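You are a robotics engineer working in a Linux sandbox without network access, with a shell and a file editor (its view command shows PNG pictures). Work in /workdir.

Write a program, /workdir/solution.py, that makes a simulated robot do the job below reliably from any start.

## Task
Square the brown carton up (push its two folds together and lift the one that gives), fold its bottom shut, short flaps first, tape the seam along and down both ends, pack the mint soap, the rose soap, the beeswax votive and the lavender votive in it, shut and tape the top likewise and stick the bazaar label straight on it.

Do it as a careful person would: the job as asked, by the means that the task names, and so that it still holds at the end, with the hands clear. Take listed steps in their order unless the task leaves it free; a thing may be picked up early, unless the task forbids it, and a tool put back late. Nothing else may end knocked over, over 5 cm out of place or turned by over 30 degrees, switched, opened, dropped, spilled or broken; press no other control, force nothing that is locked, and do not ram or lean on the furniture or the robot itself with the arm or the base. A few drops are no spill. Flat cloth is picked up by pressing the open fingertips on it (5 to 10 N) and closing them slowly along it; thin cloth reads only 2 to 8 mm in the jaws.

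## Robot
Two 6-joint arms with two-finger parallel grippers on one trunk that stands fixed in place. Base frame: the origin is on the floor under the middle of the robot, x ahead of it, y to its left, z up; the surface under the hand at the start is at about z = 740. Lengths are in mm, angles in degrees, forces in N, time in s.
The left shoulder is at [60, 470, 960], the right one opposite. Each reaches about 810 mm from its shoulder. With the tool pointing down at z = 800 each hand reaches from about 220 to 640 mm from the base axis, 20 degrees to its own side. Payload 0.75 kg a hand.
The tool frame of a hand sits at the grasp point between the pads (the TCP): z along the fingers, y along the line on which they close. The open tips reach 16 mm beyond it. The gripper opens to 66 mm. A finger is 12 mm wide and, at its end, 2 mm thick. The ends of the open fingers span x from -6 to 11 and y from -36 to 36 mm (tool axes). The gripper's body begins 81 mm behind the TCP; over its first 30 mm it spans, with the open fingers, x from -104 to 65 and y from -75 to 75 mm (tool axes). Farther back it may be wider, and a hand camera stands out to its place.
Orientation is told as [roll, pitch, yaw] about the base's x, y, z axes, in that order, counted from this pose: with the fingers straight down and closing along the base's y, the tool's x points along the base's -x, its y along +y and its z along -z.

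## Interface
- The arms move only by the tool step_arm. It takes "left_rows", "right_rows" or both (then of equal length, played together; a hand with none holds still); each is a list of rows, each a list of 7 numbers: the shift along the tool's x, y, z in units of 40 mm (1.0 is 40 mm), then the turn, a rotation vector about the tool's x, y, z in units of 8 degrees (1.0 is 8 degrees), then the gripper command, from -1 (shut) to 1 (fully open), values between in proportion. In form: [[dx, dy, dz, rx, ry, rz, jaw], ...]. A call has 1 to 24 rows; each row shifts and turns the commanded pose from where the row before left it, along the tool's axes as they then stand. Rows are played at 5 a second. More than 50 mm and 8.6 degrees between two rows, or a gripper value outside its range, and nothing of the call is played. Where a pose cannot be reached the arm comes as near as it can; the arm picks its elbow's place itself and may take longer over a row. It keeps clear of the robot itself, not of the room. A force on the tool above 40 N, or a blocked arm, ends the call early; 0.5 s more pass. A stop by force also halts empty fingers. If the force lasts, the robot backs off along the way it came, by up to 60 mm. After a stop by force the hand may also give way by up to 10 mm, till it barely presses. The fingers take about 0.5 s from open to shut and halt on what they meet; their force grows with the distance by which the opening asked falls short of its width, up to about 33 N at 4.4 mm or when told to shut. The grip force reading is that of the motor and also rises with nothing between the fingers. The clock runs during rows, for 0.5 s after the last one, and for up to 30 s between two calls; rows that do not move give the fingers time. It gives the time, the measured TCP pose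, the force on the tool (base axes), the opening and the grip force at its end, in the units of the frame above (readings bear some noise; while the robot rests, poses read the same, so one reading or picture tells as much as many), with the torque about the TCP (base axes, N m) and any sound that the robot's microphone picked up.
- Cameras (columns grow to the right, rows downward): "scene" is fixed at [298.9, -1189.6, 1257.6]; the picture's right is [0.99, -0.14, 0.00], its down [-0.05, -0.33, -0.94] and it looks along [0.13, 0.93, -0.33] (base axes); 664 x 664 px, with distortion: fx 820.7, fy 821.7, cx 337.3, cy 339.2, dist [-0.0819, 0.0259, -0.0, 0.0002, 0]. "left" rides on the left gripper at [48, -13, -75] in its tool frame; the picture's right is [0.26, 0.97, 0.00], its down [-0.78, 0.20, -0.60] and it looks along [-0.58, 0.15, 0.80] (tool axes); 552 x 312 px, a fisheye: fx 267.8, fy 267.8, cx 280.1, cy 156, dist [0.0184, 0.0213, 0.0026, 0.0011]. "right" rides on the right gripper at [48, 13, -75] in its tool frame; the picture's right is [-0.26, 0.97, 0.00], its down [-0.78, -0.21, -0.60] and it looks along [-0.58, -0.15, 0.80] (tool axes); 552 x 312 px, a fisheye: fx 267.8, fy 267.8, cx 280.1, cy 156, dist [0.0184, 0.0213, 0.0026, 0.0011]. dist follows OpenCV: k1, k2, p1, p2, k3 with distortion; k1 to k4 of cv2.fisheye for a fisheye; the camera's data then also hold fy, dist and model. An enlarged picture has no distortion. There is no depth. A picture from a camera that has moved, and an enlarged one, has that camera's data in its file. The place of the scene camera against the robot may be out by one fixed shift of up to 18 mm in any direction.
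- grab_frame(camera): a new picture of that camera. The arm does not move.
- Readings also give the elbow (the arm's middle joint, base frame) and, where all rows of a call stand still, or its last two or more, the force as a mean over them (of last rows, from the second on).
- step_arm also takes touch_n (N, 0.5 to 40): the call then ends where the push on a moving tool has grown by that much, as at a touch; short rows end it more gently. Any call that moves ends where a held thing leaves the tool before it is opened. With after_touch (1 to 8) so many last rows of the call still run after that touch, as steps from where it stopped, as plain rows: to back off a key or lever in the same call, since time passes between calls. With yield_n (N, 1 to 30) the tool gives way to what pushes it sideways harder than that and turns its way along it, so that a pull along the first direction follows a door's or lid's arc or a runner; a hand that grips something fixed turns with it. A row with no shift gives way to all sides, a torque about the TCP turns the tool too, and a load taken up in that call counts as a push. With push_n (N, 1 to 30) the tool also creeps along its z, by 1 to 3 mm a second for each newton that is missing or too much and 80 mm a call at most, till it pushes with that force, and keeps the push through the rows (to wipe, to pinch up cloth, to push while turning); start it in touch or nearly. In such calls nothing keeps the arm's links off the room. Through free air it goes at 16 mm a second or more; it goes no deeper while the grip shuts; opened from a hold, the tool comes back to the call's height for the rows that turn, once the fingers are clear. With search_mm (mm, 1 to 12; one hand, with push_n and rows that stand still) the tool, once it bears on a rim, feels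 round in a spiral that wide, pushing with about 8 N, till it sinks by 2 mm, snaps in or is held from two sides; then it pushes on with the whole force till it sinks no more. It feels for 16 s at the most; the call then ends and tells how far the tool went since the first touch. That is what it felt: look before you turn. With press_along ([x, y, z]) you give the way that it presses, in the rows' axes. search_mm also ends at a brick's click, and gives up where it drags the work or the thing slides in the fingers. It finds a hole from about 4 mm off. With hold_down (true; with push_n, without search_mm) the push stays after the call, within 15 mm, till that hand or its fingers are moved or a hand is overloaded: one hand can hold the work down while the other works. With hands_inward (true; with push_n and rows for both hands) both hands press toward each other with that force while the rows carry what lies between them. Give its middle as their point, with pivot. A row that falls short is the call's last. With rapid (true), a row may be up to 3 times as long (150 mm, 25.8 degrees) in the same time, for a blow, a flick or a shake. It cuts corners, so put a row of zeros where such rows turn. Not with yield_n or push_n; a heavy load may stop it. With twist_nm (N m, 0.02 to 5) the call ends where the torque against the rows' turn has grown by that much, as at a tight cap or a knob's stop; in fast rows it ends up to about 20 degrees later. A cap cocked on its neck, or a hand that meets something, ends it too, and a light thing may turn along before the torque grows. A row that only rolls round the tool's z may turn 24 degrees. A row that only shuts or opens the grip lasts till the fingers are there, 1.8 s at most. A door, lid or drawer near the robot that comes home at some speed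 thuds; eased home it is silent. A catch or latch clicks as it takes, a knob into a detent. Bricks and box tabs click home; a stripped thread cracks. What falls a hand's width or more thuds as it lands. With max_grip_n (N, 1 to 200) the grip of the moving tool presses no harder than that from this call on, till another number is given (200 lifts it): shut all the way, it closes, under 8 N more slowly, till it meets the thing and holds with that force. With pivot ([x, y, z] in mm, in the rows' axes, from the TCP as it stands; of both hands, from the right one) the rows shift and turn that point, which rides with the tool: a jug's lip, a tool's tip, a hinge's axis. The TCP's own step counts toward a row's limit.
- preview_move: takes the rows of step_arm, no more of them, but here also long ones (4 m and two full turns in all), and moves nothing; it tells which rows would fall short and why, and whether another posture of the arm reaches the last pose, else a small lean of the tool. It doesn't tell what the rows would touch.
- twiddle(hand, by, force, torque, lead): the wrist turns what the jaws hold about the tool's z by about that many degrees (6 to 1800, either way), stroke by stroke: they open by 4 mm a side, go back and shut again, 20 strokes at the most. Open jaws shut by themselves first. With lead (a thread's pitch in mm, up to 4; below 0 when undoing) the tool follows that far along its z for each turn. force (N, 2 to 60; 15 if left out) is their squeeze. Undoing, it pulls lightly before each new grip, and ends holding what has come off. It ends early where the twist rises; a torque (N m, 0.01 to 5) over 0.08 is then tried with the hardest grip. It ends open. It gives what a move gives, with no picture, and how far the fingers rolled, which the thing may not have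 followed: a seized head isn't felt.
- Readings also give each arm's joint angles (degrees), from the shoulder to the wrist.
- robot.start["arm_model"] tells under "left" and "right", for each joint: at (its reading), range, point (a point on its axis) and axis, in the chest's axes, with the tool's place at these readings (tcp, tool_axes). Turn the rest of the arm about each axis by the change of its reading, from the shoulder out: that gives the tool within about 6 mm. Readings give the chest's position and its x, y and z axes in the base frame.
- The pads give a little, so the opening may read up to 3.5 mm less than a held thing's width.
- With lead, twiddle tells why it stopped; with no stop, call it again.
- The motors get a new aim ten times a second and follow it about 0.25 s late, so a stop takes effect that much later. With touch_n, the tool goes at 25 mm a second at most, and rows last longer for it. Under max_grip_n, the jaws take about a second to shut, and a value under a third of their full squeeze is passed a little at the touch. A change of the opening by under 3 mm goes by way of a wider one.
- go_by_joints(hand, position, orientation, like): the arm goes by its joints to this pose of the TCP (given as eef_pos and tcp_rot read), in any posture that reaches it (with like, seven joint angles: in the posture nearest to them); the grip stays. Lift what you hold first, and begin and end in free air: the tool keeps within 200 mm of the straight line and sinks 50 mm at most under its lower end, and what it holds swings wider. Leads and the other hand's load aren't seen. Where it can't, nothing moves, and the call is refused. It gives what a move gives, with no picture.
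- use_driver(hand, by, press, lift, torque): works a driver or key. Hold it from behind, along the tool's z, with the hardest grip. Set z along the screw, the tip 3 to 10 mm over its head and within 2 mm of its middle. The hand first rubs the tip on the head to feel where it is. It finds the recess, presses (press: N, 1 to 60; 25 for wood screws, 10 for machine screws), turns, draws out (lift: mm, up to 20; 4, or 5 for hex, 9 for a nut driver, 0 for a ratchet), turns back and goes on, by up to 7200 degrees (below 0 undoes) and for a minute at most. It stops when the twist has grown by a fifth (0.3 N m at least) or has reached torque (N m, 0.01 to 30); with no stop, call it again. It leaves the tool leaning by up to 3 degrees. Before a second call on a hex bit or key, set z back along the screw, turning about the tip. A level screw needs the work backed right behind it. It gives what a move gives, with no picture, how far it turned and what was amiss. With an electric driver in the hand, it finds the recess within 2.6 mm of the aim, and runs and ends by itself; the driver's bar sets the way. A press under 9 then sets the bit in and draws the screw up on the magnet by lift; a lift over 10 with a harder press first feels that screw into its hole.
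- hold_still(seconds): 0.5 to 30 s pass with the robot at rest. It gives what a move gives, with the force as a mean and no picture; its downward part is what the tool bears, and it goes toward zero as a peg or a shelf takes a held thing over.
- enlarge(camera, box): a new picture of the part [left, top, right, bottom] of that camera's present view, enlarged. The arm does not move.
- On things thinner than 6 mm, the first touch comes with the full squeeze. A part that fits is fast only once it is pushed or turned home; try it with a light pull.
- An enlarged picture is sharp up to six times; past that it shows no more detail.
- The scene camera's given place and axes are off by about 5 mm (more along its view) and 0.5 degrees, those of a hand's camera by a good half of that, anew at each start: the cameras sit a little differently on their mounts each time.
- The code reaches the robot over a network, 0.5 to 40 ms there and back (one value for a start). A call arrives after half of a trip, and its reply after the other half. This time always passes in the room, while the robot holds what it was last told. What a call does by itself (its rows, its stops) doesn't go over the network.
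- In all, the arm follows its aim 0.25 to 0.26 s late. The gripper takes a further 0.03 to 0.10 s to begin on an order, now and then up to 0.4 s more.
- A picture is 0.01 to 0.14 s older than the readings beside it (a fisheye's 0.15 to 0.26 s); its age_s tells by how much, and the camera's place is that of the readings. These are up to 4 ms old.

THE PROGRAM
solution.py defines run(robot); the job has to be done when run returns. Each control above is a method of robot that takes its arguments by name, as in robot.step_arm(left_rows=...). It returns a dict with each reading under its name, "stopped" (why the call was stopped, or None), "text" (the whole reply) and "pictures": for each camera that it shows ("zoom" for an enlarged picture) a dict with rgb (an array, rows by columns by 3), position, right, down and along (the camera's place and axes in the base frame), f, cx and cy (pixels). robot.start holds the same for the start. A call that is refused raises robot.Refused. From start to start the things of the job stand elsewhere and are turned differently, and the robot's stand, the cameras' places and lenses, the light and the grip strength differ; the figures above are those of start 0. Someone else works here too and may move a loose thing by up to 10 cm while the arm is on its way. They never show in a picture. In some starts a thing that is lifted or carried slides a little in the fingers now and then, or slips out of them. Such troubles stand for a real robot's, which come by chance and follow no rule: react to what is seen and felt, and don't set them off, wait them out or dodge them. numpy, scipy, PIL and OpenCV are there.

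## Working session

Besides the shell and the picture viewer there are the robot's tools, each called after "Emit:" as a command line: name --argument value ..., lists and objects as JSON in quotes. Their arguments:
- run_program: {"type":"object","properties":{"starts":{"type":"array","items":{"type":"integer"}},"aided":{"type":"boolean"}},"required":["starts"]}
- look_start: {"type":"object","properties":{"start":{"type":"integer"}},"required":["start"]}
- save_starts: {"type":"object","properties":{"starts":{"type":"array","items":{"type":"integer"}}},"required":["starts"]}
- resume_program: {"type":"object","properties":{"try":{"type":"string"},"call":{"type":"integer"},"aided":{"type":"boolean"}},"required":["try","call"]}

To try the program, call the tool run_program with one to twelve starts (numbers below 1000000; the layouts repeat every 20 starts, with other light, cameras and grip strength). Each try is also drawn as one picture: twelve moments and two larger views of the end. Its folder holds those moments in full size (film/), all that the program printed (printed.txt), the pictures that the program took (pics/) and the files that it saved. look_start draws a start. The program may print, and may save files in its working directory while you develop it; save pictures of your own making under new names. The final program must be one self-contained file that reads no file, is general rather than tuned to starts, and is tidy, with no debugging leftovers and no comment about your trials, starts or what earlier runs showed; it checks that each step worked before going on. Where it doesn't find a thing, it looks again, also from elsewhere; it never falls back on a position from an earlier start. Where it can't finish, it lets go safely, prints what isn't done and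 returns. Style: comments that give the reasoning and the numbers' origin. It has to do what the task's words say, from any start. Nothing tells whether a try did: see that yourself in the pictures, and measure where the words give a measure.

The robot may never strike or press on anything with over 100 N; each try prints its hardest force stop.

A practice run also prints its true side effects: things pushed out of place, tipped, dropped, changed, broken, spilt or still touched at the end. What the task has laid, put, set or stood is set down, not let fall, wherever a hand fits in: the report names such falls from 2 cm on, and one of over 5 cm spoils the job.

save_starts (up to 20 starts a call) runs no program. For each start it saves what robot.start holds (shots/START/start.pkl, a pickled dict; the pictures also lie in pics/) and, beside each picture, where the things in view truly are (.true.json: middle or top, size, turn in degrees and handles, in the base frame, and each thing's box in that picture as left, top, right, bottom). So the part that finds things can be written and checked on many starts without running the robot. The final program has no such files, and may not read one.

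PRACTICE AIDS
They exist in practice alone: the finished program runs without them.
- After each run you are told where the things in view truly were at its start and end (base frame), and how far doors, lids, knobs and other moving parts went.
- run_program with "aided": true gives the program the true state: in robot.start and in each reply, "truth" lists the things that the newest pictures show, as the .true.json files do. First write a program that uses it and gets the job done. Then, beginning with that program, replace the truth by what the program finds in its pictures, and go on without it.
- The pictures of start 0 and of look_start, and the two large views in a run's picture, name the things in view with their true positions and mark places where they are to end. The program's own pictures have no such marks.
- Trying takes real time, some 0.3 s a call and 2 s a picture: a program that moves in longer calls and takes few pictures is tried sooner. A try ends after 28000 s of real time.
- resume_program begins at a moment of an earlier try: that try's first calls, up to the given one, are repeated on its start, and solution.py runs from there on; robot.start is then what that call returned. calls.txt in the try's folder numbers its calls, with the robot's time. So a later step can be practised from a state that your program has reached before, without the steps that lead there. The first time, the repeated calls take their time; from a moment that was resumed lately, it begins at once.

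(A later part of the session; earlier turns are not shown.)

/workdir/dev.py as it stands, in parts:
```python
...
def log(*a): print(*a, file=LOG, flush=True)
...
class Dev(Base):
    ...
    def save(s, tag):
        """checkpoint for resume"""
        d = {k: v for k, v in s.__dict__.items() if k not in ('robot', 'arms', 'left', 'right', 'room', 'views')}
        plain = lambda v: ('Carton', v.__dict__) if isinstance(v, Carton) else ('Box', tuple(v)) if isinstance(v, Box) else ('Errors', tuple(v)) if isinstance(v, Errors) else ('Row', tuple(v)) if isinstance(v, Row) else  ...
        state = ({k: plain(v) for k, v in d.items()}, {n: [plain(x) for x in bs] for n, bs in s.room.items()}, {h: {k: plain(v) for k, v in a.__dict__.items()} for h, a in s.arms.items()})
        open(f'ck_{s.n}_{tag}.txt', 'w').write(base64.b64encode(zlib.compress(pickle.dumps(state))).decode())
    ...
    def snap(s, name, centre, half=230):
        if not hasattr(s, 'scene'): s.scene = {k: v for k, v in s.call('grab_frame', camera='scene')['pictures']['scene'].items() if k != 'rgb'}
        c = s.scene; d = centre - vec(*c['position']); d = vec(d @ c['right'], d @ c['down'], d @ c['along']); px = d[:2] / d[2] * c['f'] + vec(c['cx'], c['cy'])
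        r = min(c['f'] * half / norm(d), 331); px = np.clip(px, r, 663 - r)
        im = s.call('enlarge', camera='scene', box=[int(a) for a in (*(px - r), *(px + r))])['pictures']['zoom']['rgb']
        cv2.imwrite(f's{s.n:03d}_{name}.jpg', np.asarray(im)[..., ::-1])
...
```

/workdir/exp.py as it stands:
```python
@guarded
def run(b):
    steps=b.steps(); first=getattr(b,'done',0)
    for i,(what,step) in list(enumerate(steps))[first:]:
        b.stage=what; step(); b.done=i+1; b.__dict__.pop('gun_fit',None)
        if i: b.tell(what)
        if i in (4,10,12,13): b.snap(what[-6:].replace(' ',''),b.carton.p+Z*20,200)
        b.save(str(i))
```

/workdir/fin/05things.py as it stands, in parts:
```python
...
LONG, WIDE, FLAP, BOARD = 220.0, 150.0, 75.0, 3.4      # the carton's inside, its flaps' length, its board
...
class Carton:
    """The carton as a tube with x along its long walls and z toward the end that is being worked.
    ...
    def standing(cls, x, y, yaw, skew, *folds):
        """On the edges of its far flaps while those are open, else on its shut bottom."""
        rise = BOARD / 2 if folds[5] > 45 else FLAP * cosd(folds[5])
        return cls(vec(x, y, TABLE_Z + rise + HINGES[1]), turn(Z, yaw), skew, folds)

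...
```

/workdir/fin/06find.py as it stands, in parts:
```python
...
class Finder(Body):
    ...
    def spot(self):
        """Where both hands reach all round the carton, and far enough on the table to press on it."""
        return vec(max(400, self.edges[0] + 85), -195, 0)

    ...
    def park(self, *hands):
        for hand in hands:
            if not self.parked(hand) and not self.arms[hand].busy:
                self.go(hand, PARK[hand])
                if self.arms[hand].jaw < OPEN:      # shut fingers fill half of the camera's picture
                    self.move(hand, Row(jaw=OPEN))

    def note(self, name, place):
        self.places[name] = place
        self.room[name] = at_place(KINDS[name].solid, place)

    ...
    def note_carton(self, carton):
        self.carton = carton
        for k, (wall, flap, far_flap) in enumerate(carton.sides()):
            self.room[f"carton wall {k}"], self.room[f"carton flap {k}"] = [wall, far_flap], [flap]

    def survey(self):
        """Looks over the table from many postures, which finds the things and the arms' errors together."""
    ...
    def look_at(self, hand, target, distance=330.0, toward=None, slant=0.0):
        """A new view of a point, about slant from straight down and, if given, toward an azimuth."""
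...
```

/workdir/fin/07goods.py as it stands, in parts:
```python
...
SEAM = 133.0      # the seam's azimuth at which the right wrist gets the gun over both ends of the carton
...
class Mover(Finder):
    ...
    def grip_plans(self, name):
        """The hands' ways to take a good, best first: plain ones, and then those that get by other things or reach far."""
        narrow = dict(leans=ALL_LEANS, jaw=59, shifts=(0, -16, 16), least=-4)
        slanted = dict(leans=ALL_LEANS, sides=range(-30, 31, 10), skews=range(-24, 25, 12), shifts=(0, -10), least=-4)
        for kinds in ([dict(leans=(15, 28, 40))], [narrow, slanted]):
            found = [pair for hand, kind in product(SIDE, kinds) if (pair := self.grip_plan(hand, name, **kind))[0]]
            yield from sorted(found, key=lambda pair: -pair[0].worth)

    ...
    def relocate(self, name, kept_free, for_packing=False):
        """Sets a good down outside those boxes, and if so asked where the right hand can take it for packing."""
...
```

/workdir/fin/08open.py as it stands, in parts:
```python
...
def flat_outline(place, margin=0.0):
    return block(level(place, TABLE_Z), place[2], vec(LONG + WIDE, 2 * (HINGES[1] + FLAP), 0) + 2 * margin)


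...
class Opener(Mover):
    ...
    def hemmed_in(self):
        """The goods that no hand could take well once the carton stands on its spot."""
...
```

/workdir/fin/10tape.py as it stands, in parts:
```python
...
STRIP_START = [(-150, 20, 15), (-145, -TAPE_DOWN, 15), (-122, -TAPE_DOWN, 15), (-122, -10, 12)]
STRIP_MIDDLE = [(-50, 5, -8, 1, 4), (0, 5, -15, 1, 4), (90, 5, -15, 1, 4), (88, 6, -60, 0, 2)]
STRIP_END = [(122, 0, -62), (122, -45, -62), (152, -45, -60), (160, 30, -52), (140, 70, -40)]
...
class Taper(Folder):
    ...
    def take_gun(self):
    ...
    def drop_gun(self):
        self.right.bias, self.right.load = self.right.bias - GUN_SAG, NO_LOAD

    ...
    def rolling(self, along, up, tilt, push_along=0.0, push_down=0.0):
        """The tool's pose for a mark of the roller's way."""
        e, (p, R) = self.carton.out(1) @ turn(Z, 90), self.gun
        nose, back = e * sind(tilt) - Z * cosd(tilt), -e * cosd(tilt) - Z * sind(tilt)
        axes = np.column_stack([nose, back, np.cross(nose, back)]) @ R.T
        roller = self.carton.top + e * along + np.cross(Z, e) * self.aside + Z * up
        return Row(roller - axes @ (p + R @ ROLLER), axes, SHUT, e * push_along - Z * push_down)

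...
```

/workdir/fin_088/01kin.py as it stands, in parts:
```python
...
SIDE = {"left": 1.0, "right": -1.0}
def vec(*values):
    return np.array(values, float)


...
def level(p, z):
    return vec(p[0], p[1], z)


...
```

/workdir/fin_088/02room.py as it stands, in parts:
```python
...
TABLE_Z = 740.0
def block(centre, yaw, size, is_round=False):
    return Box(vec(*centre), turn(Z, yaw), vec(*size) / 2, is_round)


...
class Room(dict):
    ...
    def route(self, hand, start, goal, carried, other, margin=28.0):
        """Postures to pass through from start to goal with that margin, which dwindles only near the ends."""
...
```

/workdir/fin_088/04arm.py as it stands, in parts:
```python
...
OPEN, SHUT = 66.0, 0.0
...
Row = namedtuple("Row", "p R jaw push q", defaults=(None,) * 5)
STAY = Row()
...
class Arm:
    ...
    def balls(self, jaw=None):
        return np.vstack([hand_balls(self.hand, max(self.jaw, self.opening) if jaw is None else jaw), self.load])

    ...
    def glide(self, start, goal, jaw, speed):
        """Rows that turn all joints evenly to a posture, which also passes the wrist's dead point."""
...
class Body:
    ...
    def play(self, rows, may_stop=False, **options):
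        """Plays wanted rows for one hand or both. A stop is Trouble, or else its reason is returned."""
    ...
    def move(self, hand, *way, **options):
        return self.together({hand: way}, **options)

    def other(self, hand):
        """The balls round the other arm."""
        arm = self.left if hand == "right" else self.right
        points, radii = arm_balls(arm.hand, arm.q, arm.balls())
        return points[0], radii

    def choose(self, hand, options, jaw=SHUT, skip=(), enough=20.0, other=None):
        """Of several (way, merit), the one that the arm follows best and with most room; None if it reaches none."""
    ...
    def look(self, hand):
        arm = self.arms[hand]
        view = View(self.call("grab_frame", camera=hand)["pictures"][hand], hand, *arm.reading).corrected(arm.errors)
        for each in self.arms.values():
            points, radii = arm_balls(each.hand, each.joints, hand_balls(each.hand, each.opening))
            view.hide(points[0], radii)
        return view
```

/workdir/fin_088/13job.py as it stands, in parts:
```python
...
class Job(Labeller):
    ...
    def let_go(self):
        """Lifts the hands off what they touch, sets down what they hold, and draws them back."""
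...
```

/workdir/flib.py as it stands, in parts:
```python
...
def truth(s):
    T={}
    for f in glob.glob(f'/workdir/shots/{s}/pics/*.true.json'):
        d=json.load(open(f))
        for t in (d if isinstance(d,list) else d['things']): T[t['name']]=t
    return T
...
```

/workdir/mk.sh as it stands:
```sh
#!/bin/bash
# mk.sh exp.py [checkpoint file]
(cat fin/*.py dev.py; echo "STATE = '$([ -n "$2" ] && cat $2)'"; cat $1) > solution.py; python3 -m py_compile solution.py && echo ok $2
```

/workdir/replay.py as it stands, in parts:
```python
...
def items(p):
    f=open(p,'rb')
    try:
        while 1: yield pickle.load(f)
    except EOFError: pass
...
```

```bash
cd /workdir && sed -n 100,198p fin/04arm.py
```

```text
            self.p, self.R, self.q = self.at, self.axes, self.present()

    def balls(self, jaw=None):
        return np.vstack([hand_balls(self.hand, max(self.jaw, self.opening) if jaw is None else jaw), self.load])

    def filled(self, way):
        """The way from the wanted pose on, with nothing left out."""
        rows = [Row(self.p, self.R, self.jaw, self.push)]
        for row in way:
            rows.append(Row(*(old if new is None else new for old, new in zip(rows[-1], row))))
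        return rows

    def glide(self, start, goal, jaw, speed):
        """Rows that turn all joints evenly to a posture, which also passes the wrist's dead point."""
        marks = np.linspace(0, 1, 41)
        places, axes = self.pose(start + (goal - start) * marks[:, None])
        spins = np.array([norm(rotvec(a.T @ b)) for a, b in zip(axes, axes[1:])])
        cost = np.maximum(norm(np.diff(places, axis=0)) / min(ROW_MM, speed / 5), spins / ROW_DEG)
        total = np.r_[0, np.cumsum(np.maximum(cost, np.abs(goal - start).max() / 40 / 12) + 1e-6)]
        ts = np.interp(np.linspace(0, total[-1], math.ceil(total[-1]) + 1)[1:], total, marks)
        return [Row(*self.pose(q), jaw, NIL, q) for q in start + (goal - start) * ts[:, None]]

    def steps(self, rows):
        """Each wanted row with its posture, its lead on the friction and its command."""
        last, lead, steps = self.q, self.lead, []
        for row in rows:
            q = self.posture(row.p, row.R, last) if row.q is None else row.q
            if q is None or np.abs(q - last).max() > 45:
                raise Trouble(f"the {self.hand} arm cannot reach {np.round(row.p)} that way")
            lead = np.clip(lead + (q - last) / 0.12, -1, 1)
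            # To push, each joint is told to go on by as much as it gives under that force.
            elbow, wrist, axes, _ = chain(self.hand, q)
            levers = row.p - np.array([shoulder(self.hand)] * 2 + [elbow] + [wrist] * 3)
            give = np.degrees(np.cross(axes, levers) @ row.push / 1000 / STIFF)
            steps.append((row._replace(q=q), lead, self.command(q, lead * DEAD_BAND + give)))
            last = q
        return steps

    def encode(self, steps):
        """The steps as step_arm takes them, and the commands that they come to within its limits."""
        (p0, R0), rows, commands = self.sent, [], []
        for row, _, (p, R) in steps:
            shift, spin = R0.T @ (p - p0), rotvec(R0.T @ R)
            shift, spin = shift * 49.5 / max(norm(shift), 49.5), spin * 8.5 / max(norm(spin), 8.5)
            p0, R0 = p0 + R0 @ shift, R0 @ from_rotvec(spin)
            rows.append([float(a) for a in (*shift / 40, *spin / 8, np.clip(row.jaw / 33 - 1, -1, 1))])
            commands.append((p0, R0))
        return rows, commands

    def played(self, steps, commands, stop, short):
        (self.p, self.R, self.jaw, self.push, self.q), self.lead, _ = steps[-1]
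        self.sent = commands[-1]
        if stop or short and not self.push.any():      # the command is then the measured pose
            self.restart(*self.neutral())


class Body:
    """The robot's calls, with both arms' true poses kept in the base frame."""

    def __init__(self, robot):
        self.robot, self.room, self.heard = robot, Room(), ""
        self.arms = {hand: Arm(hand, robot.start) for hand in SIDE}
        self.left, self.right = self.arms.values()

    def call(self, name, **arguments):
        try:
            reply = getattr(self.robot, name)(**arguments)
        except self.robot.Refused as refusal:
            raise Trouble(f"a call was refused: {refusal}") from refusal
        if "left_eef_pos" in reply:
            for arm in self.arms.values():
                arm.read(reply)
        self.heard += f"{reply.get('heard') or ''} "
        return reply

    def play(self, rows, may_stop=False, **options):
        """Plays wanted rows for one hand or both. A stop is Trouble, or else its reason is returned."""
        while any(rows.values()):
            steps = {hand: self.arms[hand].steps(some)[:24] for hand, some in rows.items()}
            coded = {hand: self.arms[hand].encode(some) for hand, some in steps.items()}
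            reply = self.call("step_arm", **{hand + "_rows": coded[hand][0] for hand in rows}, **options)
            # A row that falls short is the call's last too; the rows after it are still tried.
            stop, short = reply["stopped"], {key.split()[0]: why for key, why in reply.items() if "out of reach" in key}
            named = re.search(r"row (\d+)", f"{stop} {short}")
            count = int(named.group(1)) if named else 24
            for hand in rows:
                self.arms[hand].played(steps[hand][:count], coded[hand][1][:count], stop, hand in short)
            # A flap that springs from between the fingers also stops the call, which is no harm.
            if stop and ("left the tool" not in stop or any(len(self.arms[hand].load) for hand in rows)):
                if may_stop:
                    return stop
                raise Trouble(f"the {' and '.join(rows)} hand was stopped: {stop}")
            rows = {hand: some[count:] for hand, some in rows.items()}
        return None

    def together(self, ways, speed=60.0, **options):
        """Moves the hands along straight legs, leg by leg in step."""
        rows = {hand: [] for hand in ways}
        ways = [self.arms[hand].filled(way) for hand, way in ways.items()]
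```

```bash
cd /workdir && cat > x1.py <<'E'
@guarded
def run(b):
    b.survey(); b.save('0')
    kept=[block(b.spot, SEAM, (LONG + 70, WIDE + 70, 1)), flat_outline(b.places['flat carton'], 10)]
    take=b.take
    def tk(name,plan,grip):
        r=take(name,plan,grip); log(f'[{b.n}] take',name,plan.hand,tuple(int(x) for x in grip),round(plan.gap),r,b.arms[plan.hand].opening); return r
    b.take=tk
    for name in b.hemmed_in():
        p=next(b.grip_plans(name),None)
        if p and (p[1].side or p[1].lean>40 or p[1].beyond or p[1].turn%15):
            try: log(name,b.relocate(name,kept),b.places[name].round(),b.truth[name]['centre'],b.truth[name]['yaw'])
            except Trouble as e: log('trouble',e); b.let_go()
    b.park(*SIDE); b.save('1')
    rng=np.random.default_rng(int(b.left.at[0]*1000))
    for i in range(3):
        b.take_gun()
        b.note_carton(Carton.standing(*b.spot[:2],SEAM,90,90,90,90,90,0,0,0,0)); b.aside=0
        plan=b.choose('right',[([b.rolling(*m) for m in STRIP_START+STRIP_MIDDLE+STRIP_END],0)],22,('carton',))
        vias=b.room.route('right',b.right.q,plan.qs[0],b.right.balls(22),b.other('right'))
        rows=[e for a,c in zip([b.right.q]+vias,vias) for e in b.right.glide(a,c,SHUT,200)]
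        k=int(rng.uniform(0.1,0.95)*len(rows)); b.drop_gun()
        b.play({'right':rows[:k]+[r._replace(jaw=OPEN) for r in rows[k:k+3]]},may_stop=True)
        b.move('right',Row(jaw=OPEN),STAY,Row(b.right.p+Z*40),may_stop=True)
        b.carton=None
        for n in list(b.room):
            if n.startswith('carton'): del b.room[n]
        at=b.right.at; b.park('right'); b.look('right')
        g=b.truth['red tape gun']; log(f'[{b.n}] drop',k,len(rows),at.round(),{k:v for k,v in g.items() if k not in('name','box')})
        c=level(vec(*g['centre']),TABLE_Z)
        if g['centre'][2]<700: break
        b.look_at('right',c,380); b.look_at('right',c+vec(40,30,0),380,90,25); b.snap('gun',c+Z*30,200)
        if g['tilt']>8: break
        b.note('tape gun',vec(*g['centre'][:2],g['yaw']))
E
./mk.sh x1.py
```

```text
ok
```

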